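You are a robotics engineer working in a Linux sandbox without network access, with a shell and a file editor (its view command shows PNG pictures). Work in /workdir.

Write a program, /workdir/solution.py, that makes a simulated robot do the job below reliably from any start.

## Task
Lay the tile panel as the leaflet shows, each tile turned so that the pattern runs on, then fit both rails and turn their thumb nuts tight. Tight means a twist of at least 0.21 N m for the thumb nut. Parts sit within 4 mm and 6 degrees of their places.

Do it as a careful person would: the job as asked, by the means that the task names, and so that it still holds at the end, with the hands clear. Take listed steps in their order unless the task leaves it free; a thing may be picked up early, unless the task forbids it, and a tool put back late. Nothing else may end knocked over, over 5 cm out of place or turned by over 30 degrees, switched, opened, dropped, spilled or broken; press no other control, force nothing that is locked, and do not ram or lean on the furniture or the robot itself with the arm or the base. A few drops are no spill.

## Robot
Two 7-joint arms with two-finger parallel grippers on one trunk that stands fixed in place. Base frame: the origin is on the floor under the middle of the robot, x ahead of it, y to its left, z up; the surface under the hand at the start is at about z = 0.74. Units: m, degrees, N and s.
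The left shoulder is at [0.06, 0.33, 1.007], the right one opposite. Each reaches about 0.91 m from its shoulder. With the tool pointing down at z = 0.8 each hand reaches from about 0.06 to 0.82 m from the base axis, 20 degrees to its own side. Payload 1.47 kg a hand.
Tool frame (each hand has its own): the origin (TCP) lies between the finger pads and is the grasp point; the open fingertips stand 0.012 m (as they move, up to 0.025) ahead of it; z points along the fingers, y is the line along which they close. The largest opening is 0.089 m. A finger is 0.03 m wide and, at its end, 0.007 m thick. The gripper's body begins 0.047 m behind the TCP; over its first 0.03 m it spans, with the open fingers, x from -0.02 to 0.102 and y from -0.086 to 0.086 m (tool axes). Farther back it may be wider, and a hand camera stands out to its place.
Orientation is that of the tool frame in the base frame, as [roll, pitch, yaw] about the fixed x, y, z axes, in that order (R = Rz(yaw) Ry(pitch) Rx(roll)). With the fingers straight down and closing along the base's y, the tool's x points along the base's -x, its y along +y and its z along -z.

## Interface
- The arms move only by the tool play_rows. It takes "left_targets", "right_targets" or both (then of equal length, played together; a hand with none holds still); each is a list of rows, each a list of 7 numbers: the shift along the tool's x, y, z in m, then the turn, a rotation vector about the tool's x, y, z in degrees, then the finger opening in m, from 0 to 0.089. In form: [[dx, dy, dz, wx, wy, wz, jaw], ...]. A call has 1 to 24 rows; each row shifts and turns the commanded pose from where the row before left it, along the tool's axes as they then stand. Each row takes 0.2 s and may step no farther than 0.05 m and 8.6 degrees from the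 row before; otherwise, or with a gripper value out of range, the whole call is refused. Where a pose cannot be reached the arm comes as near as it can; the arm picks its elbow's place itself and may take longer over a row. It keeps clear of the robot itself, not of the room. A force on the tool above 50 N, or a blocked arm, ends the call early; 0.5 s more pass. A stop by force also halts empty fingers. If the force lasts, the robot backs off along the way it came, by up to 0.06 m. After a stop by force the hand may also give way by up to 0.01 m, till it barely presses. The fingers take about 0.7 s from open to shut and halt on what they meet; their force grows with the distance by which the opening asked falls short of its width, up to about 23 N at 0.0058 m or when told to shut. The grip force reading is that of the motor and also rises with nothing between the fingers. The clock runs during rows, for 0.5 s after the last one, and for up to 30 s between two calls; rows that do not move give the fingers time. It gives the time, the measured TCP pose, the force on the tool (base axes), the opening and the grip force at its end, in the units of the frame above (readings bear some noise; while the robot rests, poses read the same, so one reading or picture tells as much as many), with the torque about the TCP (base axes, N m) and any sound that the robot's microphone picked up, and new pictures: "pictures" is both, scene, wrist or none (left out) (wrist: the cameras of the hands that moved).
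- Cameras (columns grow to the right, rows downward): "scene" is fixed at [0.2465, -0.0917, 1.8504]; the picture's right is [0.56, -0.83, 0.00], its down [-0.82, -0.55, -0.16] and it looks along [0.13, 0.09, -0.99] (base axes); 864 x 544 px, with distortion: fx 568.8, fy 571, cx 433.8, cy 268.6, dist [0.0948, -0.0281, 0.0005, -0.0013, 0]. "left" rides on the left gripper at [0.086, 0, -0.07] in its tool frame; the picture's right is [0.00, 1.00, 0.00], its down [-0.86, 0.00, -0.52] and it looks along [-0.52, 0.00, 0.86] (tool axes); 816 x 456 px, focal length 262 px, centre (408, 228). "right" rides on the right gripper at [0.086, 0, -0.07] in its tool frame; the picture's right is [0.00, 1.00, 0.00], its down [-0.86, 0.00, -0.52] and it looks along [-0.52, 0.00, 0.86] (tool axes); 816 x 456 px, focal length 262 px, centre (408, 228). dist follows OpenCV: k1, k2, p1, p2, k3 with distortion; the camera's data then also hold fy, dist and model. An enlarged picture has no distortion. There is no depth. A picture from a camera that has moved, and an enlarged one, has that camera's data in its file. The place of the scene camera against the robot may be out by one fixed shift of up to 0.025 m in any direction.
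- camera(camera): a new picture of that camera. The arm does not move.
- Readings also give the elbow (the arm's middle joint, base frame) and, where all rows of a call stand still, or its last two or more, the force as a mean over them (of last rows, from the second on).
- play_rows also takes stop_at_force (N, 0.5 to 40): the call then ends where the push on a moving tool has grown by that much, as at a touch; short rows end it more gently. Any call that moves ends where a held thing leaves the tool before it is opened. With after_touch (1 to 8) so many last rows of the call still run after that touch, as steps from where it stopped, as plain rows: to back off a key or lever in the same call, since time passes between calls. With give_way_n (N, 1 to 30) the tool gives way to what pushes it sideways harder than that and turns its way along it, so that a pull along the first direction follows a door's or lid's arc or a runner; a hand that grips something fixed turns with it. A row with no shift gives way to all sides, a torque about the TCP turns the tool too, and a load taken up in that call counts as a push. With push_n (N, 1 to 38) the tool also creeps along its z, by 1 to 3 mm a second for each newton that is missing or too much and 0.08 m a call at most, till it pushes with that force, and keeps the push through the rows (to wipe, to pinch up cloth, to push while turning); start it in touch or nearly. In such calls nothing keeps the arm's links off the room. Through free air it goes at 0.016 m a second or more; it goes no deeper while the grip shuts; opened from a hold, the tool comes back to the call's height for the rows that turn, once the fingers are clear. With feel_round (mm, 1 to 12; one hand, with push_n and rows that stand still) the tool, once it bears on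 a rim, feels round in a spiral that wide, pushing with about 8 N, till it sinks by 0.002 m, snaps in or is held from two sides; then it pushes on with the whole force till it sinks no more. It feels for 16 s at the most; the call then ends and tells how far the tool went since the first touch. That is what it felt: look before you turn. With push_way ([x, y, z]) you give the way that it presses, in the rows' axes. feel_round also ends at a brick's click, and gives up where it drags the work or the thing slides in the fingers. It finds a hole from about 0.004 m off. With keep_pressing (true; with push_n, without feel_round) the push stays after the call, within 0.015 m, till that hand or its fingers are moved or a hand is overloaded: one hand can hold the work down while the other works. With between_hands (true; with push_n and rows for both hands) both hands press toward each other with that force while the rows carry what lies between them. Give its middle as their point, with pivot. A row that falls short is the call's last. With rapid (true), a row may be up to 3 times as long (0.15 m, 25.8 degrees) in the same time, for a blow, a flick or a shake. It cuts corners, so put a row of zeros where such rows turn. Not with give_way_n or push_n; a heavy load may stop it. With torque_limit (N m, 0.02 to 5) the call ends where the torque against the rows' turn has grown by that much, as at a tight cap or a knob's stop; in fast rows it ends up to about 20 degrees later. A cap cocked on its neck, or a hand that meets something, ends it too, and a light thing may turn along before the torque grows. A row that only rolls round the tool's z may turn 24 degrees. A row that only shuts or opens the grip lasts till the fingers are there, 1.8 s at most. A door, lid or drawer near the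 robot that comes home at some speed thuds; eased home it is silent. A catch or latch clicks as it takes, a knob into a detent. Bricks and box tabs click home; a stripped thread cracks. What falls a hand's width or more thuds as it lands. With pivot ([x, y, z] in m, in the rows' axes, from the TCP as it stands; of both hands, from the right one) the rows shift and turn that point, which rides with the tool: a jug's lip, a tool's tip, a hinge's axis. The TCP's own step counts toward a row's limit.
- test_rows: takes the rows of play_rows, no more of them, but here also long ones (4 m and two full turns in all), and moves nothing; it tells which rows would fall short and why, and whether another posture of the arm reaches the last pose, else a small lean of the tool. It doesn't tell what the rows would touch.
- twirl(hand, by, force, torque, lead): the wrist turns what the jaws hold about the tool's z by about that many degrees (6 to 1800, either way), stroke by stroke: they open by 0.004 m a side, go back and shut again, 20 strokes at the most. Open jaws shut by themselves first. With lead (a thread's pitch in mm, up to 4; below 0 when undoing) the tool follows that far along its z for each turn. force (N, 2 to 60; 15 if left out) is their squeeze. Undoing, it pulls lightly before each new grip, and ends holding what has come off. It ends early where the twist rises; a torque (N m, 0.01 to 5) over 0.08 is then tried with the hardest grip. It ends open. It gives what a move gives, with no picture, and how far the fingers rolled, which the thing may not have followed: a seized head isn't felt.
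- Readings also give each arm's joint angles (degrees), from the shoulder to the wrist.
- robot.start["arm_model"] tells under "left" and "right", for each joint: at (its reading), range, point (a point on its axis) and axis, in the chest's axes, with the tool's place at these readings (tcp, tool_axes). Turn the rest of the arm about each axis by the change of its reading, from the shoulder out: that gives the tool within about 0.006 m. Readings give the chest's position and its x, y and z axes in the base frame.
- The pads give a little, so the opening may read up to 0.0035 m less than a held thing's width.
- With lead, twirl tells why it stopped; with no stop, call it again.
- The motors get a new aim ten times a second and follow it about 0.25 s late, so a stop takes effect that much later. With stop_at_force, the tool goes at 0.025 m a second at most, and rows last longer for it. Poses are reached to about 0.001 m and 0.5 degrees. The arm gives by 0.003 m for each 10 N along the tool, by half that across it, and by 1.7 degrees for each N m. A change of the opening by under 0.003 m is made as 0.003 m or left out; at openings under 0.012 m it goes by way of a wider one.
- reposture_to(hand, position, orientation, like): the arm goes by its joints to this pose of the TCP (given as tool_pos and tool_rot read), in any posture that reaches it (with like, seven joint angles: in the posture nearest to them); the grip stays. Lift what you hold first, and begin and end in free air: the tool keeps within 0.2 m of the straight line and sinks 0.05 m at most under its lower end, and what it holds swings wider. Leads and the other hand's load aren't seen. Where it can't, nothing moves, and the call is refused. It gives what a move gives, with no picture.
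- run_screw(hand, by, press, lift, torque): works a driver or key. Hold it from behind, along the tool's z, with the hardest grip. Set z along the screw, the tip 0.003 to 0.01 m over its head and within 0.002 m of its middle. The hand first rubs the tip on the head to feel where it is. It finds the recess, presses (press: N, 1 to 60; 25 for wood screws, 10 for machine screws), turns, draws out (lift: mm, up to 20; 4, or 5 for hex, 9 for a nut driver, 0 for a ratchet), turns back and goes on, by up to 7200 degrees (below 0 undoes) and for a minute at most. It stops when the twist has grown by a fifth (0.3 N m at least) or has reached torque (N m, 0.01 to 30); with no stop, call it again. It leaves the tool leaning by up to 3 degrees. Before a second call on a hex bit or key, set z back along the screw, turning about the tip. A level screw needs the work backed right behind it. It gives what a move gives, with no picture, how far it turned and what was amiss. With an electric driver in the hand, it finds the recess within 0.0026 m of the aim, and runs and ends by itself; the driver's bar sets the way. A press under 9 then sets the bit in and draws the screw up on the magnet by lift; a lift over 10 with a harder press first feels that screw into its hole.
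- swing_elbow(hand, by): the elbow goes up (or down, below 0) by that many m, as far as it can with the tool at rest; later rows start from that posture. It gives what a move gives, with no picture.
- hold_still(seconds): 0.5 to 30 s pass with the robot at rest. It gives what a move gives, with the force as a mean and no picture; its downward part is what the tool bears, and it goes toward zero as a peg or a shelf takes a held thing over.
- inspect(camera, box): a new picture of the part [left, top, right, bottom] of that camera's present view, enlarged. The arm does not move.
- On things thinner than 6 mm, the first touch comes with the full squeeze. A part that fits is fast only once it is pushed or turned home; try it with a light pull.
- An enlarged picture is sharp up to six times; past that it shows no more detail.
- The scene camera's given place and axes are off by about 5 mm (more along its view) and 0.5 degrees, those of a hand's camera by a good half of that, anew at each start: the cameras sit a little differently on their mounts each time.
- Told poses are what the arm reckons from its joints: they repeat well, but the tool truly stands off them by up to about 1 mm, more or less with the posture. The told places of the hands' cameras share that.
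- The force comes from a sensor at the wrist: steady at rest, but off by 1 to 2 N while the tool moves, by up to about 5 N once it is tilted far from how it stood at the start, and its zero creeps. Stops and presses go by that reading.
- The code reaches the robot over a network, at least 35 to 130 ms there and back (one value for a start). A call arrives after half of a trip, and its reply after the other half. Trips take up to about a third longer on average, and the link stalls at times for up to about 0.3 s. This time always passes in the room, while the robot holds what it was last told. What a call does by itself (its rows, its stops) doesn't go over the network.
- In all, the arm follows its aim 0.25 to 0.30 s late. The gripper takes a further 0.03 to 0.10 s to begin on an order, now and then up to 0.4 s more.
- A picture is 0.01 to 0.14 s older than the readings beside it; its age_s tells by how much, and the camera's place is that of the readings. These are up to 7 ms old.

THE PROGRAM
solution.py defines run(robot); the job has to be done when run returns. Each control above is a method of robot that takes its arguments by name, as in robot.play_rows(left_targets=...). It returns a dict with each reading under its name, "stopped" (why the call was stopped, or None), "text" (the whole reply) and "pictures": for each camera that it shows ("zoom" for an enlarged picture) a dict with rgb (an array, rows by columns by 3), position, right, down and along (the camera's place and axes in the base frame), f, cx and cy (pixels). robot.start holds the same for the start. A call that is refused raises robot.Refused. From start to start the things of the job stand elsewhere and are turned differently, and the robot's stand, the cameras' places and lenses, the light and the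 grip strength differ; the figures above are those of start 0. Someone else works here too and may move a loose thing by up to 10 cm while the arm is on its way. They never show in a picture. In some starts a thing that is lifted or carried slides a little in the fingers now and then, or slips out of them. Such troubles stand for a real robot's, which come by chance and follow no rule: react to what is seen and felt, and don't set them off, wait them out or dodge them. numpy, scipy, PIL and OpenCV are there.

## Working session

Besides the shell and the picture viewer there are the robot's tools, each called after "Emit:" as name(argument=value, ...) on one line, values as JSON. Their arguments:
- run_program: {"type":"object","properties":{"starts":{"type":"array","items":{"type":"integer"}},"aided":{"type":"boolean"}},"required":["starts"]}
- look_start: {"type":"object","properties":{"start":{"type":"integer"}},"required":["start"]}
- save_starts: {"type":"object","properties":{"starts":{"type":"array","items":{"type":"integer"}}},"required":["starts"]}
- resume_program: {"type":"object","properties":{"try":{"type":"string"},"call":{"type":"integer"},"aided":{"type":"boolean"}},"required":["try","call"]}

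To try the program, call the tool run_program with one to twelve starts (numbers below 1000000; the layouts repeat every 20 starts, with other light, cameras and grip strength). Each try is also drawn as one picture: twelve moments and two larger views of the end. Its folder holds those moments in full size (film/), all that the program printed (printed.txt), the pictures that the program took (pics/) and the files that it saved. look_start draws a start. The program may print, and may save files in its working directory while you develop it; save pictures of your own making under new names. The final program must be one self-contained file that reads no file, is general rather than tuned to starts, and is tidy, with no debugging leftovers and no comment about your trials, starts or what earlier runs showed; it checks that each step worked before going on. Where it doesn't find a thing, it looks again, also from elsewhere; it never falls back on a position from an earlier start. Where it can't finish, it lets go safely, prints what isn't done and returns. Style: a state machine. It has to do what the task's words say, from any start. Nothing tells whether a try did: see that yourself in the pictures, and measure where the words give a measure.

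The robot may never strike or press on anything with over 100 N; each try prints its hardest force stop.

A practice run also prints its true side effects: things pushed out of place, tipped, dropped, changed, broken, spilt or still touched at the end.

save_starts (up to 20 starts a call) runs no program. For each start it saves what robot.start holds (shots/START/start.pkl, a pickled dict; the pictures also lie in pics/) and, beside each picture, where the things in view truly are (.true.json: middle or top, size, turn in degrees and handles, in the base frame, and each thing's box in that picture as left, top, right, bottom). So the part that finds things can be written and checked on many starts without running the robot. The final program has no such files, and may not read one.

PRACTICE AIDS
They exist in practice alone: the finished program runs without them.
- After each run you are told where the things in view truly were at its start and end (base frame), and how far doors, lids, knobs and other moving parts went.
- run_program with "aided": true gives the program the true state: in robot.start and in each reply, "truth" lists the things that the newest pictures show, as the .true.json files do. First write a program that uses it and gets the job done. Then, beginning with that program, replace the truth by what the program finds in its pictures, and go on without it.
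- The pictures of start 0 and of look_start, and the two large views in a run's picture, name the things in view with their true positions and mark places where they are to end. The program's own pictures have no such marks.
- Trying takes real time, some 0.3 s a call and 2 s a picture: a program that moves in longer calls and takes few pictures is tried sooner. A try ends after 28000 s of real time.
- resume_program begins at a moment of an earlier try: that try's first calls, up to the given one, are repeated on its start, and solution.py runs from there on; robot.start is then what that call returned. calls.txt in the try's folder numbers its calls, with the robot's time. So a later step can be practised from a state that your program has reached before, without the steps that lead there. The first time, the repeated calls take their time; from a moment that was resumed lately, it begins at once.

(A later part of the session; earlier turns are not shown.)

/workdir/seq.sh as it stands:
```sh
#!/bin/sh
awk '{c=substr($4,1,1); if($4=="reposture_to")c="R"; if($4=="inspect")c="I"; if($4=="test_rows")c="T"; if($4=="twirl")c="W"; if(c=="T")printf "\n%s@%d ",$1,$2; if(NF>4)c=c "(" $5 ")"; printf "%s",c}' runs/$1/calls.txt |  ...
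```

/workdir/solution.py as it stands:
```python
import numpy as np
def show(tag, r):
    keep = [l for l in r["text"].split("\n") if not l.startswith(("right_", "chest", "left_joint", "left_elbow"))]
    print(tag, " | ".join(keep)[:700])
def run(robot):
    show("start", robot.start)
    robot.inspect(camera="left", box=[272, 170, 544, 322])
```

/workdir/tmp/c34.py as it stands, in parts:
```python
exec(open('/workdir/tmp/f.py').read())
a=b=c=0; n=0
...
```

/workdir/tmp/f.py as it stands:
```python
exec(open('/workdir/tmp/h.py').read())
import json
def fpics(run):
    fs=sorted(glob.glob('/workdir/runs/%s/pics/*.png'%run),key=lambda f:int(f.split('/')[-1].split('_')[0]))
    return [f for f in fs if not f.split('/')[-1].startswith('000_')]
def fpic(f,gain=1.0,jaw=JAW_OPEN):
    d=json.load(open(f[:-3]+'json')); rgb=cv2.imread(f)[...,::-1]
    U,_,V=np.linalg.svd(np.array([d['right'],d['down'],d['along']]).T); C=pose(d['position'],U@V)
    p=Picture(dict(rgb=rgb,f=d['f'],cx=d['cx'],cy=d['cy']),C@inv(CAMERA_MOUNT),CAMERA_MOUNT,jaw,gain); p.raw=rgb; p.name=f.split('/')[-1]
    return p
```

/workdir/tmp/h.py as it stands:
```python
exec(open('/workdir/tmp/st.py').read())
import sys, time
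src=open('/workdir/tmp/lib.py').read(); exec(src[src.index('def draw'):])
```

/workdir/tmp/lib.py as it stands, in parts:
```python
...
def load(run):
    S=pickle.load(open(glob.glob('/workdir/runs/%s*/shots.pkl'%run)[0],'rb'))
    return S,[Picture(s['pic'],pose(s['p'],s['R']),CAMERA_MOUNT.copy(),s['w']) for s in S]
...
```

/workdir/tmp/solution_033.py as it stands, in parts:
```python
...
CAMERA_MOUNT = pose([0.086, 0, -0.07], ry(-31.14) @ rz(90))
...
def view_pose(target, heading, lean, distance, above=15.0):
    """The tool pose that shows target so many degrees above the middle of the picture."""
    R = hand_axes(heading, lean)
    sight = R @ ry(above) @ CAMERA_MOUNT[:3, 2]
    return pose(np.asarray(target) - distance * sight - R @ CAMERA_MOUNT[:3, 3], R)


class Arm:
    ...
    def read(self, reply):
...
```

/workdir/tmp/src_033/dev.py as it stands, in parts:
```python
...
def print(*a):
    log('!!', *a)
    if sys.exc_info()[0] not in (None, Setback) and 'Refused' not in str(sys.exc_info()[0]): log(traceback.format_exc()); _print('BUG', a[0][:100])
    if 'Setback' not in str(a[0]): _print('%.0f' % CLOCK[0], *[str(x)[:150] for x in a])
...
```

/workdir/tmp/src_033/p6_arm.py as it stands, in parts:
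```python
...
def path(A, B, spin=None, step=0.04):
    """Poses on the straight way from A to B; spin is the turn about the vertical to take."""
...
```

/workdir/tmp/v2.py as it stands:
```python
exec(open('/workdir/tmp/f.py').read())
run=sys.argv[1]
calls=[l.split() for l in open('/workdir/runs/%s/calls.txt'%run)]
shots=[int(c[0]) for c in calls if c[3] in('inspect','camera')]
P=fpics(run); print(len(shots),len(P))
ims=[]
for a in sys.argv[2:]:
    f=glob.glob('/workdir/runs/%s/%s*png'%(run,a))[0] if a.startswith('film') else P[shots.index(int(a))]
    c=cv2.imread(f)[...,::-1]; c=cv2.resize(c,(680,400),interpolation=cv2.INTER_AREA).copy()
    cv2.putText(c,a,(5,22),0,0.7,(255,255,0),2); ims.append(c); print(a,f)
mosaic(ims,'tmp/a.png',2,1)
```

Emit:
resume_program(try="033_start168", call=1005)

```text
start 168: the program ran to its end; ended at 1986 s after 1 calls; force stops 0; side effects: none; picture: runs/038_start168/film.png
truly, at the start (base frame, m): little red tile middle [0.486, 0.314, 0.76], turned -145.0 degrees; little blue tile middle [0.377, 0.226, 0.76], turned 126.0 degrees; little blue tile middle [0.306, 0.145, 0.76], turned -3.0 degrees; little red tile middle [0.268, -0.237, 0.76], turned -19.0 degrees; little blue tile middle [0.306, -0.333, 0.76], turned -92.0 degrees; little orange tile middle [0.28, -0.413, 0.76], turned 113.0 degrees; little orange tile middle [0.388, 0.145, 0.76], turned -92.0 degrees; little blue tile middle [0.388, -0.333, 0.76], turned 88.0 degrees; little blue tile middle [0.47, 0.145, 0.76], turned -3.0 degrees; little orange tile middle [0.47, -0.333, 0.76], turned 88.0 degrees; little orange tile middle [0.47, -0.245, 0.76], turned 178.0 degrees; little blue tile middle [0.445, 0.405, 0.748], turned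 118.0 degrees; little red tile middle [0.272, 0.248, 0.76], turned -107.0 degrees; little blue tile middle [0.408, 0.313, 0.76], turned 84.0 degrees; little blue tile middle [0.388, -0.245, 0.76], turned -90.0 degrees; little red tile middle [0.406, -0.46, 0.76], turned -27.0 degrees
truly, at the end (base frame, m): little red tile middle [0.352, 0.026, 0.772], turned -1.0 degrees; little blue tile middle [0.403, 0.027, 0.772], turned 0.0 degrees; little blue tile middle [0.453, 0.026, 0.772], turned 0.0 degrees; little red tile middle [0.352, -0.124, 0.772], turned 90.0 degrees; little blue tile middle [0.453, -0.127, 0.772], turned 180.0 degrees; little orange tile middle [0.403, -0.074, 0.772], turned 90.0 degrees; little orange tile middle [0.403, -0.024, 0.772], turned 0.0 degrees; little blue tile middle [0.504, -0.024, 0.772], turned -90.0 degrees; little blue tile middle [0.353, -0.024, 0.772], turned 90.0 degrees; little orange tile middle [0.453, -0.024, 0.772], turned -91.0 degrees; little orange tile middle [0.453, -0.076, 0.772], turned 180.0 degrees; little blue tile middle [0.353, -0.074, 0.772], turned 90.0 degrees; little red tile middle [0.504, -0.128, 0.772], turned 180.0 degrees; little blue tile middle [0.403, -0.124, 0.772], turned 180.0 degrees; little blue tile middle [0.504, -0.074, 0.772], turned -90.0 degrees; little red tile middle [0.504, 0.026, 0.772], turned -90.0 degrees
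start time: 1985.8 | left_tool_pos: [0.3171, -0.0491, 0.813] | left_tool_rot: [-179.8, 1.0, -132.2] | left_wrist_force: [0.2, -0.2, 0.1] | left_mean force: [0.02, -0.22, 0.12] | left_torque: [0.05, 0.03, 0.02] | left_grip_width: 0.0419 | left_grasp_force: 0.0 | fingers rolled: 345.0 | strokes: 10 | stopped: the twist at the wrist rose to the torque asked for
```

```bash
cd /workdir && cp tmp/solution_033.py solution.py && cat > tmp/c40.py <<'EOF'
exec(open('/workdir/tmp/f.py').read())
import json
run='033_start168'
calls=[l.split() for l in open('/workdir/runs/%s/calls.txt'%run)]
shots=[int(c[0]) for c in calls if c[3] in('inspect','camera')]
P=fpics(run)
for n,f in zip(shots,P):
    d=json.load(open(f.replace('.png','.json')))
    p=np.array(d['position']); al=np.array(d['along'])
    for dist in (0.3,):
        V=view_pose([0,0,0],0,16,0.3)@CAMERA_MOUNT
        t=p-V[:3,3]
        if abs(t[0]-0.428)<0.02 and abs(t[1]+0.05)<0.03 and abs(t[2]-0.764)<0.02: print(n,np.round(t*1e3,1), d.get('camera'))
print(d.keys())
EOF
python tmp/c40.py; grep -h "  frame" runs/032_start*/log.txt | cut -c1-90
```

```text
17 [427.9 -28.4 758.6] None
54 [427.2 -68.5 760.3] None
112 [427.1 -61.9 762.3] None
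122 [427.  -61.4 762.9] None
150 [427.5 -61.5 762.3] None
178 [427.7 -60.7 762.4] None
206 [427.1 -60.9 762.7] None
209 [427.1 -60.9 762.7] None
212 [427.1 -60.9 762.7] None
215 [427.1 -60.9 762.7] None
218 [427.1 -60.9 762.7] None
221 [427.1 -60.9 762.7] None
248 [427.  -61.  762.2] None
251 [427.  -61.  762.1] None
254 [427.  -61.  762.1] None
257 [427.  -61.  762.1] None
260 [427.  -61.  762.2] None
263 [427.  -61.  762.1] None
290 [427.9 -61.4 762.4] None
293 [428.  -61.4 762.4] None
296 [427.9 -61.4 762.4] None
299 [428.  -61.4 762.4] None
302 [428.  -61.4 762.4] None
305 [427.9 -61.4 762.4] None
332 [427.3 -60.8 762.3] None
335 [427.3 -60.8 762.3] None
338 [427.3 -60.8 762.3] None
341 [427.3 -60.8 762.3] None
344 [427.3 -60.8 762.3] None
347 [427.3 -60.8 762.3] None
374 [426.8 -60.9 762.6] None
377 [426.8 -60.9 762.6] None
380 [426.8 -60.9 762.6] None
383 [426.8 -60.9 762.6] None
396 [429.5 -38.1 762.2] None
424 [429.5 -38.2 761.2] None
454 [427.4 -61.1 762.9] None
464 [427.3 -61.1 762.8] None
492 [427.  -61.  762.6] None
502 [427.3 -61.9 762.9] None
530 [427.5 -60.8 762.2] None
540 [427.1 -61.7 762.6] None
550 [427.4 -61.  762.7] None
560 [427.4 -61.7 762.7] None
590 [429.2 -37.8 762.2] None
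618 [429.9 -38.5 762. ] None
648 [427.  -60.9 762.5] None
658 [427.3 -61.5 762.3] None
688 [429.1 -38.7 761.8] None
716 [429.6 -38.  761.6] None
719 [429.6 -38.  761.7] None
722 [429.6 -38.  761.6] None
725 [429.6 -38.  761.6] None
754 [430.1 -38.1 761.6] None
782 [430.  -38.3 761.9] None
812 [427.1 -61.  762.8] None
822 [427.8 -61.3 762. ] None
832 [428.  -61.3 762.1] None
842 [427.3 -60.7 762.6] None
870 [427.8 -61.5 762.5] None
900 [430.  -38.  761.4] None
1038 [429.2 -37.8 761.9] None
1041 [429.3 -37.8 761.9] None
1063 [426.6 -61.5 762.5] None
1083 [428.3 -61.4 762.4] None
1144 [429.3 -37.9 761.6] None
dict_keys(['position', 'right', 'down', 'along', 'f', 'cx', 'cy', 'age_s'])
 103.5   frame left (428.1 100.9 763.5 y0.2 t0.0) mount (-0.13 -0.38 2.17 | -0.01 -0.04 -0
 103.5   frame right (427.7 100.7 763.9 y0.2 t0.0) mount (-0.57 -0.97 1.19 | -0.16 -0.08 -
 101.6   frame left (478.5 -1.1 764.8 y-0.0 t0.0) mount (-1.55 -0.68 3.06 | 0.21 -0.01 0.0
 101.6   frame right (478.0 -0.3 763.1 y-0.0 t0.0) mount (-0.37 -1.28 6.05 | -0.09 0.28 0.
 109.3   frame left (428.1 -49.1 762.9 y0.0 t0.0) mount (2.01 3.17 -1.82 | -0.15 0.14 -0.0
 109.3   frame right (428.1 -50.1 763.3 y-0.1 t0.0) mount (-1.59 0.63 -1.44 | 0.27 0.46 -0
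 101.1   frame left (528.6 -50.1 763.6 y0.1 t0.0) mount (1.03 -2.83 -0.32 | 0.37 -0.20 -0.
 101.1   frame right (529.3 -50.1 764.0 y-0.0 t0.0) mount (1.80 0.06 3.43 | 0.29 0.19 -0.1
 102.2   frame left (478.6 49.7 763.9 y-0.0 t0.0) mount (0.56 -3.94 -0.74 | -0.01 -0.17 -0
 102.2   frame right (478.1 49.8 763.3 y0.0 t0.0) mount (-0.00 1.59 0.39 | 0.19 -0.17 -0.0
 103.3   frame left (428.3 50.4 763.2 y0.0 t0.0) mount (0.69 -3.60 5.03 | -0.02 -0.18 -0.0
 103.3   frame right (427.7 50.5 763.0 y0.2 t0.0) mount (1.02 -2.28 -3.20 | 0.41 -0.22 0.1
  90.0   frame left (577.8 -99.3 763.3 y0.0 t0.0) mount (-4.11 -2.32 0.62 | -0.30 0.00 0.2
  90.0   frame right (578.3 -99.7 763.4 y0.1 t0.0) mount (-1.79 0.71 0.23 | 0.26 -0.07 -0.
 101.4   frame left (428.1 -49.8 763.4 y-0.1 t0.0) mount (-1.97 1.02 3.36 | 0.02 0.09 0.11
 101.4   frame right (427.9 -49.9 763.2 y0.2 t0.0) mount (2.58 -0.66 2.04 | -0.23 -0.02 -0
```

```bash
cd /workdir && sed -n 14,26p runs/033_start168/calls.txt; cat > tmp/c40.py <<'EOF'
exec(open('/workdir/tmp/f.py').read())
import json,re
V=view_pose([0,0,0],0,16,0.3)@CAMERA_MOUNT
for d in sorted(glob.glob('/workdir/runs/0[23][0-9]_*')):
    run=d.split('/')[-1]
    if run[:3] not in ('029','030','032','033'): continue
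    T=[]
    for f in fpics(run)[25:]:
        j=json.load(open(f.replace('.png','.json')))
        if np.linalg.norm(np.array(j['along'])-V[:3,2])<0.02:
            t=np.array(j['position'])-V[:3,3]
            if abs(t[2]-0.764)<0.006: T.append(t)
    T=np.array(T)*1e3
    mid=(T[:,1].max()+T[:,1].min())/2
    L,R=T[T[:,1]>mid],T[T[:,1]<=mid]
    lg=re.findall(r'frame (left|right) \(\S+ \S+ (\S+)',open(d+'/log.txt').read()) if os.path.exists(d+'/log.txt') else ''
    print(run,'L %.1f (%d) R %.1f (%d)'%(np.median(L[:,2]),len(L),np.median(R[:,2]),len(R)),lg)
EOF
sed -i '1a import os' tmp/c40.py; python tmp/c40.py
```

```text
14 23.3 s inspect
15 25.8 s reposture_to
16 26.8 s play_rows
17 26.9 s inspect
18 28.2 s reposture_to
19 29.2 s play_rows
20 29.3 s inspect
21 30.3 s play_rows
22 33.0 s reposture_to
23 34.0 s play_rows
24 34.1 s inspect
25 35.1 s play_rows
26 37.6 s reposture_to
029_start120 L 762.3 (8) R 763.6 (10) 
029_start121 L 762.3 (9) R 764.3 (8) 
029_start122 L 763.7 (9) R 764.0 (11) 
029_start123 L 763.4 (11) R 763.8 (6) 
029_start124 L 763.5 (10) R 763.0 (12) 
029_start125 L 763.5 (10) R 764.1 (9) 
029_start126 L 764.8 (10) R 763.7 (11) 
029_start127 L 763.0 (24) R 767.4 (1) 
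029_start128 L 763.1 (9) R 764.0 (8) 
029_start129 L 763.4 (7) R 763.6 (10) 
029_start130 L 763.4 (10) R 764.4 (12) 
029_start131 L 763.3 (12) R 764.0 (9) 
030_start132 L 763.5 (11) R 763.5 (9) 
030_start133 L 763.1 (19) R 763.6 (9) 
030_start134 L 767.9 (1) R 763.7 (18) 
030_start135 L 764.5 (1) R 763.5 (22) 
030_start136 L 763.3 (9) R 764.3 (11) 
030_start137 L 763.2 (10) R 763.5 (9) 
030_start138 L 762.6 (8) R 763.3 (11) 
030_start139 L 763.2 (20) R 768.1 (1) 
030_start141 L 763.5 (12) R 764.0 (8) 
030_start145 L 762.9 (8) R 763.1 (9) 
030_start146 L 763.6 (9) R 764.3 (8) 
030_start147 L 767.2 (1) R 763.5 (22) 
032_start123 L 763.5 (12) R 764.5 (6) [('left', '763.5'), ('right', '763.9')]
032_start126 L 764.6 (10) R 763.4 (9) [('left', '764.8'), ('right', '763.1')]
032_start127 L 766.7 (1) R 763.1 (25) [('left', '762.9'), ('right', '763.3')]
032_start130 L 763.7 (20) R 768.5 (1) [('left', '763.6'), ('right', '764.0')]
032_start132 L 763.7 (9) R 763.6 (10) [('left', '763.9'), ('right', '763.3')]
032_start133 L 763.2 (12) R 763.2 (9) [('left', '763.2'), ('right', '763.0')]
032_start135 L 764.1 (1) R 763.3 (21) [('left', '763.3'), ('right', '763.4')]
032_start147 L 767.7 (1) R 763.4 (22) [('left', '763.4'), ('right', '763.2')]
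033_start160 L 763.6 (23) R 767.6 (1) 
033_start161 L 762.4 (14) R 764.5 (9) 
033_start162 L 762.6 (9) R 764.5 (10) 
033_start163 L 763.1 (13) R 763.0 (6) 
033_start164 L 763.5 (10) R 764.3 (9) 
033_start165 L 762.5 (8) R 764.3 (9) 
033_start166 L 763.0 (11) R 763.9 (10) 
033_start167 L 767.9 (1) R 763.6 (28) 
033_start168 L 761.7 (15) R 762.4 (47) 
033_start169 L 762.5 (20) R 767.7 (1) 
033_start170 L 762.5 (10) R 764.4 (10) 
033_start171 L 763.5 (10) R 763.6 (10) 
```

```bash
cd /workdir && for d in runs/029_* runs/030_* runs/033_*; do r=$(basename $d); echo -n "$r picks $(./seq.sh $r | grep -c '@') setbacks $(grep -c Setback $d/printed.txt) idle-looks: "; ./seq.sh $r | grep -n 'pppRpIRpIRpIRpI' | cut -d: -f1 | tr '\n' ' '; echo; done; cat src/p8_plan.py
```

```text
029_start120 picks 5 setbacks 0 idle-looks: 
029_start121 picks 6 setbacks 2 idle-looks: 
029_start122 picks 8 setbacks 1 idle-looks: 
029_start123 picks 5 setbacks 1 idle-looks: 5 
029_start124 picks 7 setbacks 0 idle-looks: 
029_start125 picks 7 setbacks 4 idle-looks: 
029_start126 picks 9 setbacks 4 idle-looks: 
029_start127 picks 13 setbacks 6 idle-looks: 5 
029_start128 picks 3 setbacks 0 idle-looks: 
029_start129 picks 3 setbacks 0 idle-looks: 
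029_start130 picks 11 setbacks 6 idle-looks: 2 
029_start131 picks 6 setbacks 2 idle-looks: 
030_start132 picks 7 setbacks 2 idle-looks: 3 
030_start133 picks 15 setbacks 4 idle-looks: 2 6 10 
030_start134 picks 5 setbacks 0 idle-looks: 
030_start135 picks 11 setbacks 4 idle-looks: 
030_start136 picks 7 setbacks 1 idle-looks: 
030_start137 picks 9 setbacks 4 idle-looks: 
030_start138 picks 7 setbacks 1 idle-looks: 
030_start139 picks 10 setbacks 2 idle-looks: 
030_start141 picks 5 setbacks 0 idle-looks: 2 
030_start145 picks 3 setbacks 0 idle-looks: 
030_start146 picks 3 setbacks 0 idle-looks: 
030_start147 picks 8 setbacks 5 idle-looks: 
033_start160 picks 26 setbacks 6 idle-looks: 
033_start161 picks 22 setbacks 2 idle-looks: 5 
033_start162 picks 23 setbacks 3 idle-looks: 
033_start163 picks 20 setbacks 2 idle-looks: 20 
033_start164 picks 20 setbacks 1 idle-looks: 
033_start165 picks 20 setbacks 0 idle-looks: 
033_start166 picks 23 setbacks 4 idle-looks: 
033_start167 picks 27 setbacks 9 idle-looks: 
033_start168 picks 26 setbacks 4 idle-looks: 5 6 7 8 9 18 
033_start169 picks 21 setbacks 2 idle-looks: 
033_start170 picks 22 setbacks 2 idle-looks: 2 
033_start171 picks 21 setbacks 0 idle-looks: 


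# ---------------------------------------------------------------- what is known, and what to take

GAP = 19 * MM                         # room for a finger beside a tile that is being laid
GRIPS = {"tile": (range(0, 360, 90), (12, 10, 7, 5.5)),       # turns, and depths in mm
         "rail": ((0, 180), (4.5,)),
         "nut": (range(0, 360, 30), (9, 7, 5.5))}


@dataclass(eq=False)
class Plan:
    """How a part is taken and where it goes: to its place, or else to a spot aside."""
    arm: Arm
    part: Part
    grip: np.ndarray                  # the tool's pose in the part's frame
    opening: float
    goal: np.ndarray                  # the part's pose at the end of the carry
    cost: float
    place: Place = None
    gap: int = None
    way: list = None                  # the tool's poses during the carry

    @property
    def dragged(self):
        return self.opening == 0

    @property
    def take(self):
        return self.part.pose @ self.grip

    @property
    def put(self):
        return self.goal @ self.grip

    @property
    def hover(self):
        return raised(backed(self.take, 0.045), TABLE_Z + 0.085)


class Bench:
    """The parts and places as they were last seen."""

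    def __init__(self):
        self.places, self.loose, self.leaflet = panel_places(), [], None
        self.mishaps = []             # tool poses at which a grip went wrong
        self.dismissed = []           # poses at which a close look showed no nut

    def placed(self, arm, kinds=SIZES):
        """The kind and pose of the parts that have been brought to their places."""
        return [(p.kind, arm.frame @ p.seen) for p in self.places
                if p.seen is not None and p.kind in kinds]

    def blocks(self, arm, without=None):
        things = [(p.kind, p.pose) for p in self.loose if p is not without] + self.placed(arm)
        return fixed_blocks(arm.frame, self.leaflet) + [part_block(*thing) for thing in things]

    def in_the_way(self, arm):
        """The loose parts that reach into the frame, and tiles that lie on other things."""
        def reaches_in(part):
            x, y, z = apply(inv(arm.frame) @ part.pose, part_points(part.kind)).T
            return np.any((np.minimum(x, y) > -PLATE - 0.016) & (np.maximum(x, y) < FIELD + 5 * MM)
                          & (z > MM))

        return [p for p in self.loose if reaches_in(p) or p.perched(arm.frame)]

    def update(self, arm, pic, kinds, found):
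        """Puts the parts found in a picture in the stead of those that it ought to show."""
        def in_view(part):
            return pic.shows(corners_of(part.kind, part.pose)[1::2]).all()

        def same(part, kind, T, distance, turn=180):
            p = pic.on_plane(pic.project(part.pose[:3, 3]), T[2, 3])
            return (part.kind == kind and np.linalg.norm(p - T[:3, 3]) < distance and abs(
                wrap(yaw_of(part.pose) - yaw_of(T), 360 if kind in COLOURS else 180)) <= turn)

        def gone(part):
            covered = any(p.perched(arm.frame) and apart(p.pose, part.pose) < 0.07
                          and p.pose[2, 3] > part.pose[2, 3] for p in found)
            return (any(same(p, part.kind, part.pose, 0.025) for p in found)
                    or in_view(part) and apart(part.pose, pic.camera) < 0.3 and not covered)

        found = [p for p in found if not any(same(p, *q, 0.01, 15) for q in self.placed(arm))]
        found = [p for p in found
                 if in_view(p) or not any(same(p, q.kind, q.pose, 0.025) for q in self.loose)]
        self.loose = [q for q in self.loose if q.kind not in kinds or not gone(q)] + found

    def guesses(self, pic, kinds):
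        return [(p.kind, p.pose) for p in self.loose
                if p.kind in kinds and pic.shows(p.pose[None, :3, 3]).all()]

    def see_tiles(self, arm, pic):
        """Notes the loose tiles; laid ones look like further tiles where the pattern runs on."""
        laid = self.placed(arm, COLOURS)
        blocks = [part_block(*tile) for tile in laid]

        def loose(colour, T):
            middle, sun = apply(T, [[0, 0, -TILE_H / 2], [-TILE / 2, -TILE / 2, 0]])
            sun = pic.on_plane(pic.project(sun), arm.frame[2, 3] + TILE_H)
            if colour == "orange" and self.places[5].done and apart(pose(sun), arm.frame) < 5 * MM:
                return False
            return not laid or clearance(middle[None], blocks) > 4 * MM

        wanted = {p.kind for p in self.places[:16] if p.seen is None}
        tiles = find_tiles(pic, arm.frame, wanted, self.guesses(pic, wanted),
                           [corners_of(*tile) for tile in laid])
        self.update(arm, pic, COLOURS, [Part(*tile) for tile in tiles if loose(*tile)])

    def nut_resting(self, arm, pic, p):
        """An upright nut on the line of sight through p, on whatever is known to lie there."""
        blocks = fixed_blocks(arm.frame, None)[:3] + [part_block(*q) for q in self.placed(arm)]
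        for z in arm.frame[2, 3] + np.arange(-24.5, 20) * MM:
            middle = pic.on_plane(pic.project(p), z + NUT_H / 2)
            if clearance(middle[None] - NUT_H / 2 * UP, blocks) > 0:
                break
        return pose(middle + NUT_H / 2 * UP)

    def see_all(self, arm, pic, everywhere=False):
        """Notes all loose parts; with everywhere, nuts are also sought on top of other things."""
        self.see_tiles(arm, pic)
        bar, whole, corner = [FIELD, PLATE], [-PLATE, PLATE], [-PLATE, -FIELD]
        others = [apply(arm.frame, grid(x, y, [-PLATE_H, BAR_H]))
                  for x, y in ((bar, whole), (whole, bar), (corner, corner))]
        fitted = [T for _, T in self.placed(arm, ["rail"])]
        others += [corners_of("rail", T) for T in fitted]
        rails = find_rails(pic, arm.frame, [T for _, T in self.guesses(pic, ["rail"])],
                           fitted, others)
        self.update(arm, pic, ["rail"], [Part("rail", T) for T in rails])
        others += [corners_of(p.kind, p.pose) for p in self.loose if p.kind != "nut"]
        if not self.places[17].done:
            others += [corners_of(*tile) for tile in self.placed(arm, COLOURS)]
        others = [] if everywhere else others
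        others += [corners_of(*nut) for nut in self.placed(arm, ["nut"])]
        nuts = []
        for p in nut_candidates(pic, arm.frame[2, 3] - PLATE_H + NUT_H / 2, others):
            T = self.nut_resting(arm, pic, p)
            if all(apart(T, U) > 0.012 for U in self.dismissed):
                nuts.append(Part("nut", T))
        self.update(arm, pic, ["nut"], nuts)

    def room_for(self, arm, part, grip):
        """The opening that leaves the hand most room at a grip, and that room."""
        width, blocks, T = SIZES[part.kind][1], self.blocks(arm, part), part.pose @ grip
        shut = clearance(apply(T, hand_points(width)), blocks)
        rooms = [(min(shut, side - MM, clearance(apply(T, hand_points(width + 2 * side)), blocks)),
                  side) for side in (8 * MM, 5.5 * MM, 3.5 * MM)]
        room, side = max(rooms, key=lambda r: (min(r[0], 3.5 * MM), r[1]))
        return width + 2 * side, room

    def top_grips(self, arm, part, pitches=(0, 12, -12, 24, -24)):
        """Grips from above as (grip, opening, cost), each as deep as there is room for."""
        turns, depths = GRIPS["tile" if part.kind in COLOURS else part.kind]
        _, width, height = SIZES[part.kind]
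        for turn, pitch in itertools.product(turns, pitches):
            options = []
            for depth in depths:
                grip = top_grip(part.kind, turn, depth * MM, pitch)
                if apply(grip, hand_points(width))[:, 2].min() < 2 * MM - height:
                    continue
                opening, room = self.room_for(arm, part, grip)
                cost = (depths[0] - depth + abs(pitch)) / 2 + max(0, 3 - room / MM) ** 2
                if room > -MM:
                    options.append((grip, opening, cost))
                if room > 3 * MM:
                    break
            if options:
                yield min(options, key=lambda option: option[-1])

    def strain(self, arm, T):
        """A cost for a tool pose that is far out, close to the trunk or has failed before."""
        out = np.linalg.norm(T[:2, 3] - arm.points[0][:2])
        nose = apply(T, [0.1, 0, -0.07])[0]
        failed = sum(apart(T, U) < 0.02 and turn_between(T, U) < 40 for U in self.mishaps)
        return 10 * out + 100 * max(0, out - 0.62) + 100 * max(0, 0.22 - nose) + 5 * failed

    def low_way(self, arm, plan):
        """Tool poses from over a part's bed to over its goal, just clear of everything."""
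        points = apply(inv(plan.grip), part_points(plan.part.kind))
        points = np.vstack([points, hand_points(SIZES[plan.part.kind][1])])
        blocks = self.blocks(arm, plan.part)
        least = TABLE_Z + (0.022 if plan.part.kind == "nut" else 0.044)
        way, heights = [plan.take] + path(plan.take, plan.put, arm.spin_to(plan.put), 0.024), []
        for T in way:
            T = shifted(T, (least - apply(T, points)[:, 2].min()) * UP)
            while clearance(apply(T, points), blocks) < 9 * MM and T[2, 3] < TABLE_Z + 0.3:
                T = shifted(T, 3 * MM * UP)
            heights.append(T[2, 3])
        rows = np.arange(len(way))
        fall = 0.012 * np.maximum(np.abs(rows[:, None] - rows) - 1, 0)
        return [pose([*T[:2, 3], z], T[:3, :3]) for T, z in zip(way, (heights - fall).max(1))]

    def plans_to_fit(self, arm, part, place):
        """Ways to take a part and bring it straight to its place."""
        pitches = (0, 12, -12, 24) if part.kind in COLOURS else (0,)
        for grip, opening, cost in self.top_grips(arm, part, pitches):
            if part.kind in COLOURS:
                gap = int(abs((place.pose @ grip)[1, 1]) > 0.7)
                goals = [shifted(place.pose, -GAP * np.eye(3)[gap])] if gap in place.gaps else []
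            else:
                gap, goals = None, [place.pose @ pose(R=rz(k)) for k in (0, 180)]
            for goal in goals:
                plan = Plan(arm, part, grip, opening, arm.frame @ goal, cost, place, gap)
                plan.cost += self.strain(arm, plan.take) + 1.5 * self.strain(arm, plan.put)
                yield plan

    def free_spot(self, arm, part, out=0.2):
        """A flat spot on the arm's side of the board with room for a part and the fingers."""
        near = apply(arm.frame, [-0.03, out * arm.sign, 0])
        half = np.array(SIZES[part.kind][:2]) / 2 if part.kind == "rail" else np.full(2, 0.03)
        spots = grid(np.arange(-0.12, 0.121, 0.02), np.arange(-0.38, 0.381, 0.02), [-PLATE_H])
        spots = apply(arm.frame, spots[np.all(np.abs(spots[:, :2]) + half + 0.01 < BOARD_HALF, 1)])
        patch = grid(*[np.linspace(-h, h, 1 + int(h / 0.008)) for h in half], [0])
        blocks = self.blocks(arm, part)[2:]
        rooms = np.array([clearance(p + patch + 2 * MM * UP, blocks) for p in spots])
        costs = np.linalg.norm((spots - near)[:, :2], axis=1) - 30 * np.minimum(rooms, 0.03)
        if part.leaning or part.perched(arm.frame):     # it may hide what it rests on
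            costs += 0.3 * (np.linalg.norm((spots - part.pose[:3, 3])[:, :2], axis=1) < 0.11)
        return spots[np.argmin(costs)]

    def plans_to_set_aside(self, arm, part):
        """Ways to put a part flat on the board, where it can be taken as it is needed."""
        spot = self.free_spot(arm, part) + SIZES[part.kind][2] * UP
        for grip, opening, cost in self.top_grips(arm, part):
            for yaw in (0, 180) if part.kind == "rail" else (0, 90, 180, 270):
                plan = Plan(arm, part, grip, opening, pose(spot, rz(yaw)), cost)
                plan.cost += self.strain(arm, plan.take) + self.strain(arm, plan.put)
                yield plan

    def side_grips(self, arm, part):
        """Grips on a fallen nut's flats as (way, back, grip, cost).

        The tool leans by back toward the nut's axis; way is 1 if its camera is on that side.
        """
        blocks, hand = self.blocks(arm, part), hand_points(NUT_FLATS + 0.01)
        middle, axis = apply(part.pose, [0, 0, -NUT_DISC / 2]), part.pose[:3, 2]
        bearings = [np.degrees(np.arctan2(axis[1], axis[0]))]
        leans = [(1, back) for back in range(-10, 26, 5)]
        leans += [(-1, back) for back in range(-10, 56, 5)]
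        for bearing, (way, back) in itertools.product(
                range(0, 360, 60) if tilt_of(part.pose) > 170 else bearings, leans):
            R = hand_axes(bearing + 90 * (1 - way), -way * back)
            if not arm.reaches(backed(pose(middle, R), 0.02)):
                continue
            for reach, shift in itertools.product((9, 7, 5, 3, 0.5), (0, 4, -4, 8, -8)):
                take = pose(middle + R @ [shift * MM, 0, reach * MM - tip_reach(NUT_FLATS)], R)
                if clearance(apply(take, hand), blocks) > 0.7 * MM:
                    yield way, back, inv(part.pose) @ take, (9 - reach) ** 2 / 5 + 0.4 * abs(shift)

    def plans_to_stand_up(self, arm, part):
        """Ways to take a fallen nut and put it down upright, or at least nearer to that."""
        spot, blocks = self.free_spot(arm, part, 0.28), self.blocks(arm, part)
        hand = hand_points(NUT_FLATS + 0.01)
        for way, back, grip, cost in self.side_grips(arm, part):
            for over in range(55 if way > 0 else 25, -11, -5):
                left = tilt_of(part.pose) - back - over
                goal = pose(R=hand_axes(0, way * over)) @ inv(grip)
                points = apply(goal, part_points("nut"))
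                goal = shifted(goal, -np.r_[points.mean(0)[:2], points[:, 2].min()])
                if left >= 0 and apply(goal @ grip, hand)[:, 2].min() > MM:
                    break
            cost += np.interp(left, [8, 22, 28, 108, 118, 180], [0, 7, 20, 40, 70, 90])
            for heading in (0, 90 * arm.sign, -90 * arm.sign):
                plan = Plan(arm, part, grip, NUT_FLATS + 0.012, pose(spot, rz(heading)) @ goal,
                            cost + (abs(back) + abs(over)) / 15)
                plan.cost += self.strain(arm, plan.take) + self.strain(arm, plan.put)
                if clearance(apply(plan.put, hand), blocks) > 0:
                    yield plan

    def grip_cost(self, arm, part, T):
        """The cost of the best grip on a part if it lay at T."""
        bench, moved = copy.copy(self), Part(part.kind, T)
        bench.loose = [moved if p is part else p for p in self.loose]
        grips = bench.side_grips(arm, moved) if part.fallen else bench.top_grips(arm, moved, (0,))
        return min((grip[-1] for grip in grips), default=50)

    def plans_to_drag(self, arm, part):
        """Ways to slide a hemmed-in part, pressed from above, to where the fingers have room."""
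        blocks, now = self.blocks(arm, part), self.grip_cost(arm, part, part.pose)
        points = apply(part.pose, part_points(part.kind)) + 1.5 * MM * UP
        least = min(0, clearance(points, blocks)) - 0.5 * MM
        top = np.append(points.mean(0)[:2], points[:, 2].max() + tip_reach(0))
        for length, bearing in grid([0.012, 0.024, 0.04], np.arange(0, 360, 30)) if now > 3 else ():
            shift = length * (arm.frame[:3, :3] @ rz(bearing))[:, 0]
            goal = shifted(part.pose, shift)
            here, there = (apply(inv(arm.frame), T[:3, 3]) for T in (part.pose, goal))
            if there[0] < min(here[0], -0.13) - MM or any(
                    clearance(points + share * shift, blocks) < least for share in (0.3, 0.6, 1)):
                continue
            cost = self.grip_cost(arm, part, goal)
            for heading in range(0, 360, 90) if cost < now - 3 else ():
                take = pose(top, hand_axes(yaw_of(part.pose) + heading))
                if clearance(apply(take, hand_points(0)), blocks) > -MM:
                    yield Plan(arm, part, inv(part.pose) @ take, 0, goal,
                               30 + cost + 200 * length + self.strain(arm, take))


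def best_plan(plans):
    """The cheapest plan that its arm can reach; an elbow folded nearly shut costs extra."""
    best = None
    for plan in sorted(plans, key=lambda plan: plan.cost):
        if best is not None and plan.cost >= best.cost:
            break
        postures = [plan.arm.posture(T) for T in (
            plan.take, raised(plan.hover, TRAVEL_Z), plan.put, raised(plan.put, TRAVEL_Z))]
        if all(q is not None for q in postures):
            plan.cost += max(0, np.degrees(max(q[3] for q in postures)) - 172)
            best = plan if best is None or plan.cost < best.cost else best
    return best
```

```bash
cd /workdir && python tmp/v2.py 033_start168 190 206 232 248 290 332 374 716
```

```text
151 151
190 /workdir/runs/033_start168/pics/223_zoom.png
206 /workdir/runs/033_start168/pics/240_zoom.png
232 /workdir/runs/033_start168/pics/268_zoom.png
248 /workdir/runs/033_start168/pics/285_zoom.png
290 /workdir/runs/033_start168/pics/329_zoom.png
332 /workdir/runs/033_start168/pics/373_zoom.png
374 /workdir/runs/033_start168/pics/417_zoom.png
716 /workdir/runs/033_start168/pics/772_zoom.png
```

View /workdir/tmp/a.png

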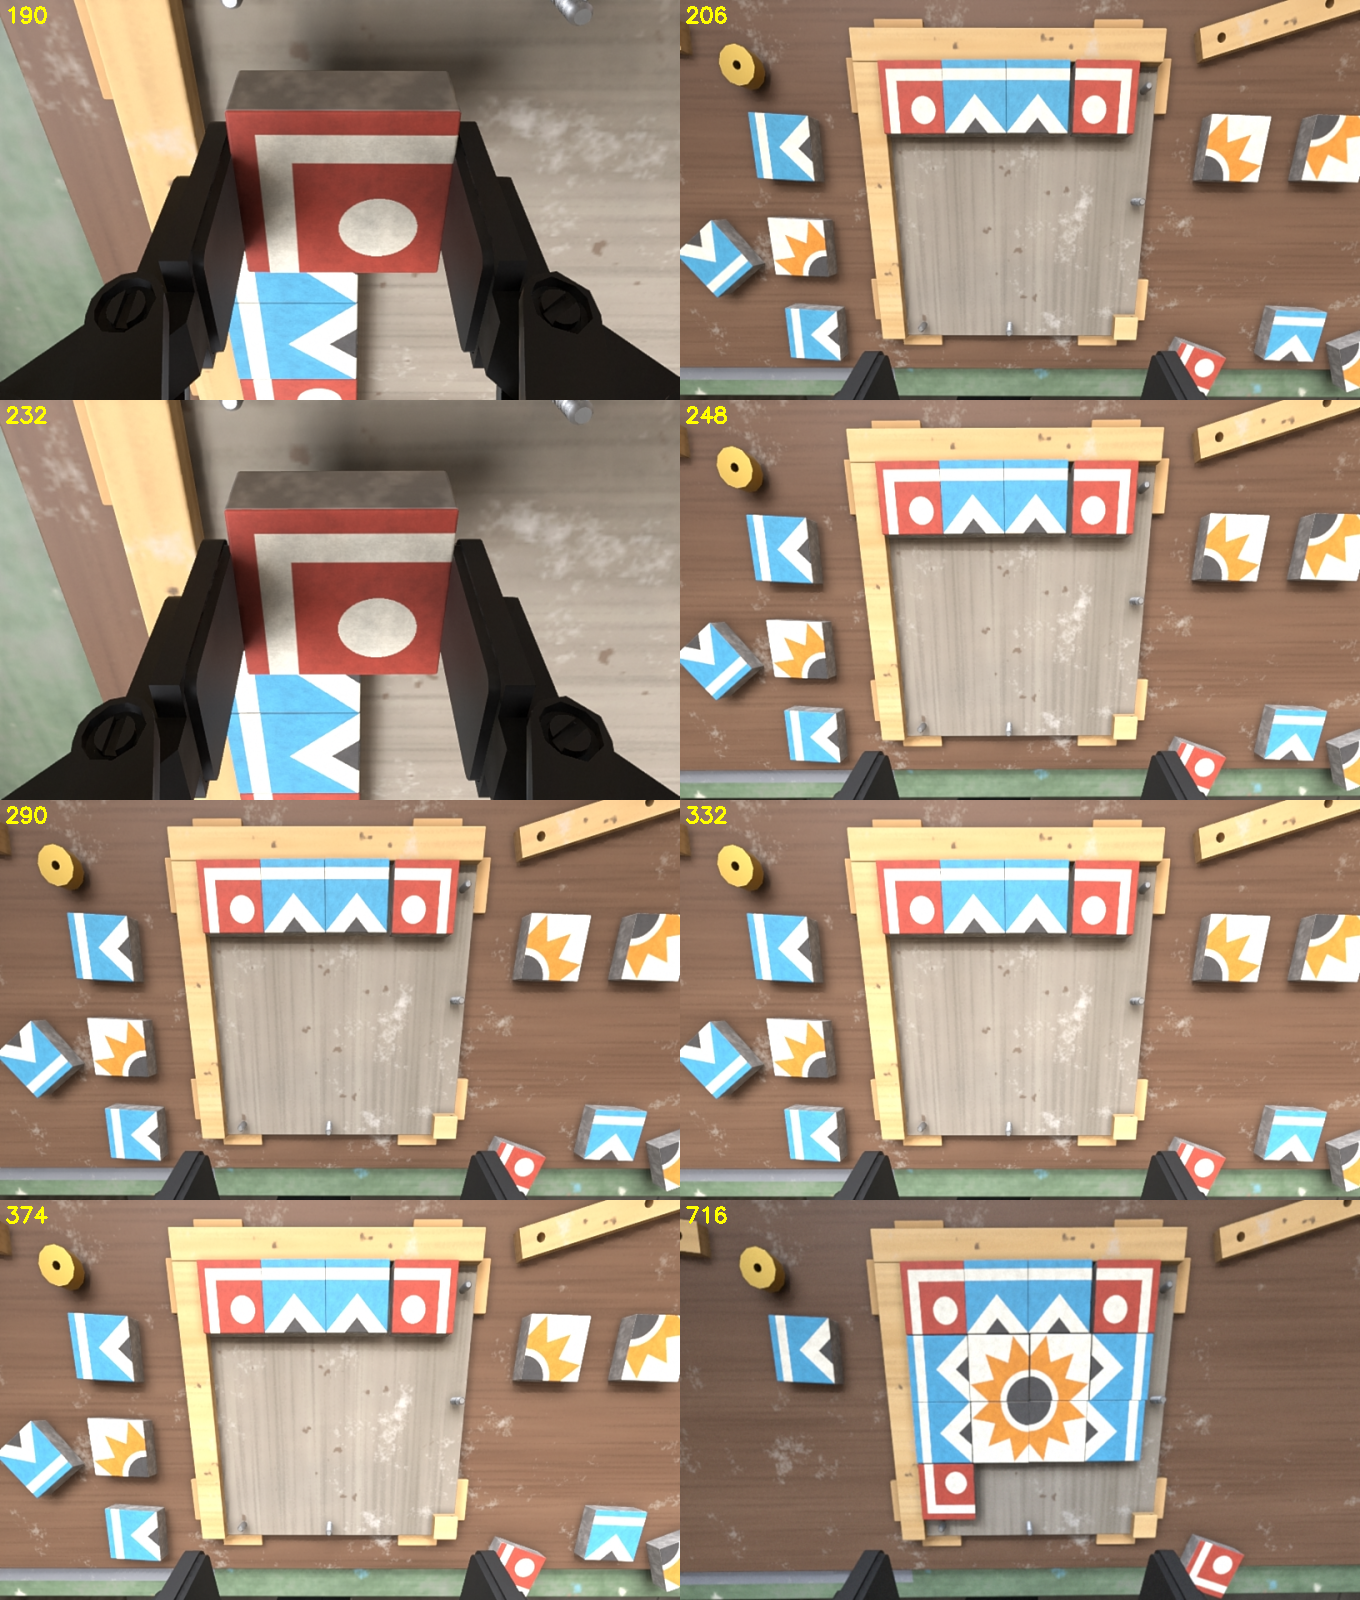

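```bash
cd /workdir && sed -n 26,36p runs/033_start168/calls.txt; sed -n 60,84p src/p2_fit.py; cat src/p7_room.py
```

```text
26 37.6 s reposture_to
27 38.6 s play_rows
28 38.7 s inspect
29 39.7 s play_rows
30 42.3 s reposture_to
31 43.7 s play_rows
32 47.0 s play_rows
33 48.0 s play_rows
34 49.6 s play_rows
35 51.5 s reposture_to
36 53.1 s play_rows
            hit = eye + ray * share[..., None]
            back = tip_reach(self.jaw) + 1.5 * MM - hit[..., 2]
            out = np.abs(hit[..., 1]) - self.jaw / 2
            wide = np.where(back < 0.018, 0.009, 0.016 + 0.6 * np.maximum(back - 0.035, 0))
            inner = np.where(back < 0.045, -1.5 * MM, -0.03)
            inside &= ~((share < 1) & (back > 0) & (out > inner) & (out < wide))
        return inside

    def sample(self, uv, image=None):
        image = self.rgb if image is None else image
        flat = np.float32(uv).reshape(-1, uv.shape[-2], 2)
        out = cv2.remap(image, flat, None, cv2.INTER_LINEAR, borderMode=cv2.BORDER_REPLICATE)
        return out.reshape(uv.shape[:-1] + image.shape[2:])

    def scale_at(self, p):
        """Pixels for one metre at the point p."""
        return self.f / np.linalg.norm(self.camera[:3, 3] - p)


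def tip_reach(jaw):
    """How far the fingertips stand ahead of the TCP at an opening."""
    return np.interp(jaw, [0, 0.015, 0.027, 0.05, 0.06, 0.07, 0.08, 0.089],
                     [0.0249, 0.0255, 0.0253, 0.0231, 0.0213, 0.0189, 0.0158, 0.0124])




# ---------------------------------------------------------------- places and free room

@dataclass(eq=False)
class Part:
    """A loose part: a tile of some colour, a rail or a nut."""
    kind: str
    pose: np.ndarray
    examined: bool = False            # a nut's pose is known only after a close look

    @property
    def fallen(self):
        return self.kind == "nut" and tilt_of(self.pose) > 20

    @property
    def leaning(self):
        return self.kind != "nut" and tilt_of(self.pose) > 4

    def perched(self, frame):
        """Whether this is a tile that stands higher than the board alone would hold it."""
        top = corners_of(self.kind, self.pose)[:, 2].max()
        return self.kind in COLOURS and top > frame[2, 3] - PLATE_H + TILE_H + 8 * MM


@dataclass(eq=False)
class Place:
    """Where a part belongs, in the panel's frame, and where one was last seen there."""
    name: str
    kind: str
    pose: np.ndarray
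    gaps: tuple = ()                  # the axes along which a tile can be laid short and pushed
    seen: np.ndarray = None
    done: bool = False
    tries: int = 0
    pushes: int = 0

    def holds_part(self, distance, turn):
        return (self.seen is not None and apart(self.pose, self.seen) < distance
                and abs(wrap(yaw_of(self.seen) - yaw_of(self.pose))) < turn)


SIZES = {**{c: (TILE, TILE, TILE_H) for c in COLOURS}, "rail": (RAIL_L, RAIL_W, RAIL_H),
         "nut": (NUT_FLATS, NUT_FLATS, NUT_H)}


def panel_places():
    """The leaflet's steps in their order: the rows from far to near, the rails, the nuts."""
    places, at = [], FIELD - TILE / 2 - 0.3 * MM - (TILE + 0.35 * MM) * np.arange(4)
    for row, col in itertools.product(range(4), repeat=2):
        rim = np.array([row in (0, 3), col in (0, 3)])
        colour = COLOURS[2 - rim.sum()]
        x, y = np.sign([at[row], at[col]]) * (rim if colour == "blue" else 1)
        yaw = np.degrees(np.arctan2(y, x)) - (0 if colour == "blue" else 45)
        gaps = [axis for axis, (own, other) in enumerate([(row, col), (col, row)])
                if own < 3 or other == 3]
        places.append(Place(f"the {colour} tile in row {row + 1}, column {col + 1}", colour,
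                            pose([at[row], at[col], TILE_H], rz(yaw)), tuple(gaps)))
    for kind, z in (("rail", RAIL_H), ("nut", RAIL_H + NUT_H)):
        places.append(Place(f"the right {kind}", kind, pose([0, -POST_LINE, z])))
        places.append(Place(f"the near {kind}", kind, pose([-POST_LINE, 0, z], rz(90))))
    return places


def block(T, low, high):
    """An obstacle: the box from low to high in the frame T."""
    low, high = np.array(low, float), np.array(high, float)
    return inv(T @ pose((low + high) / 2)), np.abs(high - low) / 2


def corners_of(kind, T):
    x, y, z = SIZES[kind]
    return apply(T, grid([-x / 2, x / 2], [-y / 2, y / 2], [-z, 0]))


def part_block(kind, T):
    x, y, z = SIZES[kind]
    return block(T, (-x / 2, -y / 2, -z), (x / 2, y / 2, 0))


def fixed_blocks(frame, leaflet):
    """The table, the board, the frame with its cleats and posts, and the leaflet."""
    x, y = BOARD_HALF
    r, cleat = 3 * MM, PLATE + 11 * MM
    boxes = [((-2, -2, -1), (2, 2, -PLATE_H - BOARD_H)), ((-x, -y, -0.1), (x, y, -PLATE_H)),
             ((-PLATE, -PLATE, -0.1), (PLATE, PLATE, 0)),
             ((-PLATE, -PLATE, -0.1), (-FIELD, -FIELD, BAR_H))]
    pairs = [((FIELD, -PLATE, -0.1), (PLATE, PLATE, BAR_H)),
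             ((-POST_LINE - r, -r, -0.1), (-POST_LINE + r, r, STUD_H)),
             ((-POST_LINE - r, PIN_AT - r, -0.1), (-POST_LINE + r, PIN_AT + r, PIN_H))]
    pairs += [((-cleat, k * 0.083, -0.1), (cleat, k * 0.121, -2 * MM)) for k in (-1, 1)]
    boxes += pairs + [[(b, a, z) for a, b, z in box] for box in pairs]
    return [block(frame, *box) for box in boxes] + leaflet_blocks(leaflet)


def leaflet_blocks(leaflet):
    w, h = LEAFLET_HALF
    low, high = (0, -w - 0.01, -0.16), (h * np.sqrt(2) + 0.01, w + 0.01, 0.008)
    return [] if leaflet is None else [block(leaflet @ pose(R=ry(-45)), low, high)]


def hand_points(jaw):
    """Points on the fingers and on the gripper's body, in the tool's frame."""
    across, tip = np.linspace(-0.015, 0.015, 9), tip_reach(jaw)
    half = np.vstack([
        grid(across, jaw / 2 + np.array([0, 3.5, 7]) * MM, tip - np.array([0, 4]) * MM),
        grid(across, jaw / 2 + np.array([0, 0.5, 1]) * FINGER, tip - np.array([8, 13, 18]) * MM),
        grid(across[::2], jaw / 2 + np.array([0, 17]) * MM, tip - np.array([25, 32, 40]) * MM),
        grid([-0.02, 0, 0.02], [jaw / 2 + 0.025], [tip - 0.045]),
        grid([-0.02, 0.02], np.linspace(0, jaw / 2 + 0.042, 5), [-0.047, -0.077]),
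        grid([0.06, 0.08, 0.102], [0, 0.025, 0.05], [-0.047, -0.077]),
        grid([-0.045, 0.045], [0, 0.025, 0.05], [-0.077, -0.12, -0.16, -0.2, -0.25])])
    return np.vstack([half, half * [1, -1, 1]])


def part_points(kind):
    x, y, z = SIZES[kind]
    if kind == "nut":
        return np.vstack(NUT_RIMS)
    return grid(np.linspace(-x / 2, x / 2, int(x / 0.008)), np.linspace(-y / 2, y / 2, 5), [-z, 0])


def clearance(points, blocks):
    """The least distance from the points to the blocks; negative inside one."""
    frames, halves = (np.array(column) for column in zip(*blocks))
    out = np.abs(points @ frames[:, :3, :3].transpose(0, 2, 1) + frames[:, None, :3, 3])
    out -= halves[:, None]
    return np.min(np.linalg.norm(np.maximum(out, 0), axis=-1) + np.minimum(out.max(-1), 0))


def top_grip(kind, turn, depth, pitch=0):
    """The tool's pose in a part's frame, with the fingertips depth below its top face."""
    return backed(pose(-depth * UP, hand_axes(turn, pitch)), tip_reach(SIZES[kind][1]))
```

```bash
cd /workdir && cat > solution.py <<'EOF'
import numpy as np
def show(tag, r):
    keep = [l for l in r["text"].split("\n") if not l.startswith(("right_", "chest", "left_joint", "left_elbow", "left joints"))]
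    print(tag, " | ".join(keep)[:330])
def run(robot):
    show("start", robot.start)
    for k in range(3):
        show("up", robot.play_rows(left_targets=[[0, 0, -0.006, 0, 0, 0, 0], [0, 0, 0, 0, 0, 0, 0]]))
        show("down", robot.play_rows(left_targets=[[0, 0, 0.001, 0, 0, 0, 0]] * 12, stop_at_force=(4.0, 3.0, 6.0)[k]))
EOF
```

```text
(no output)
```

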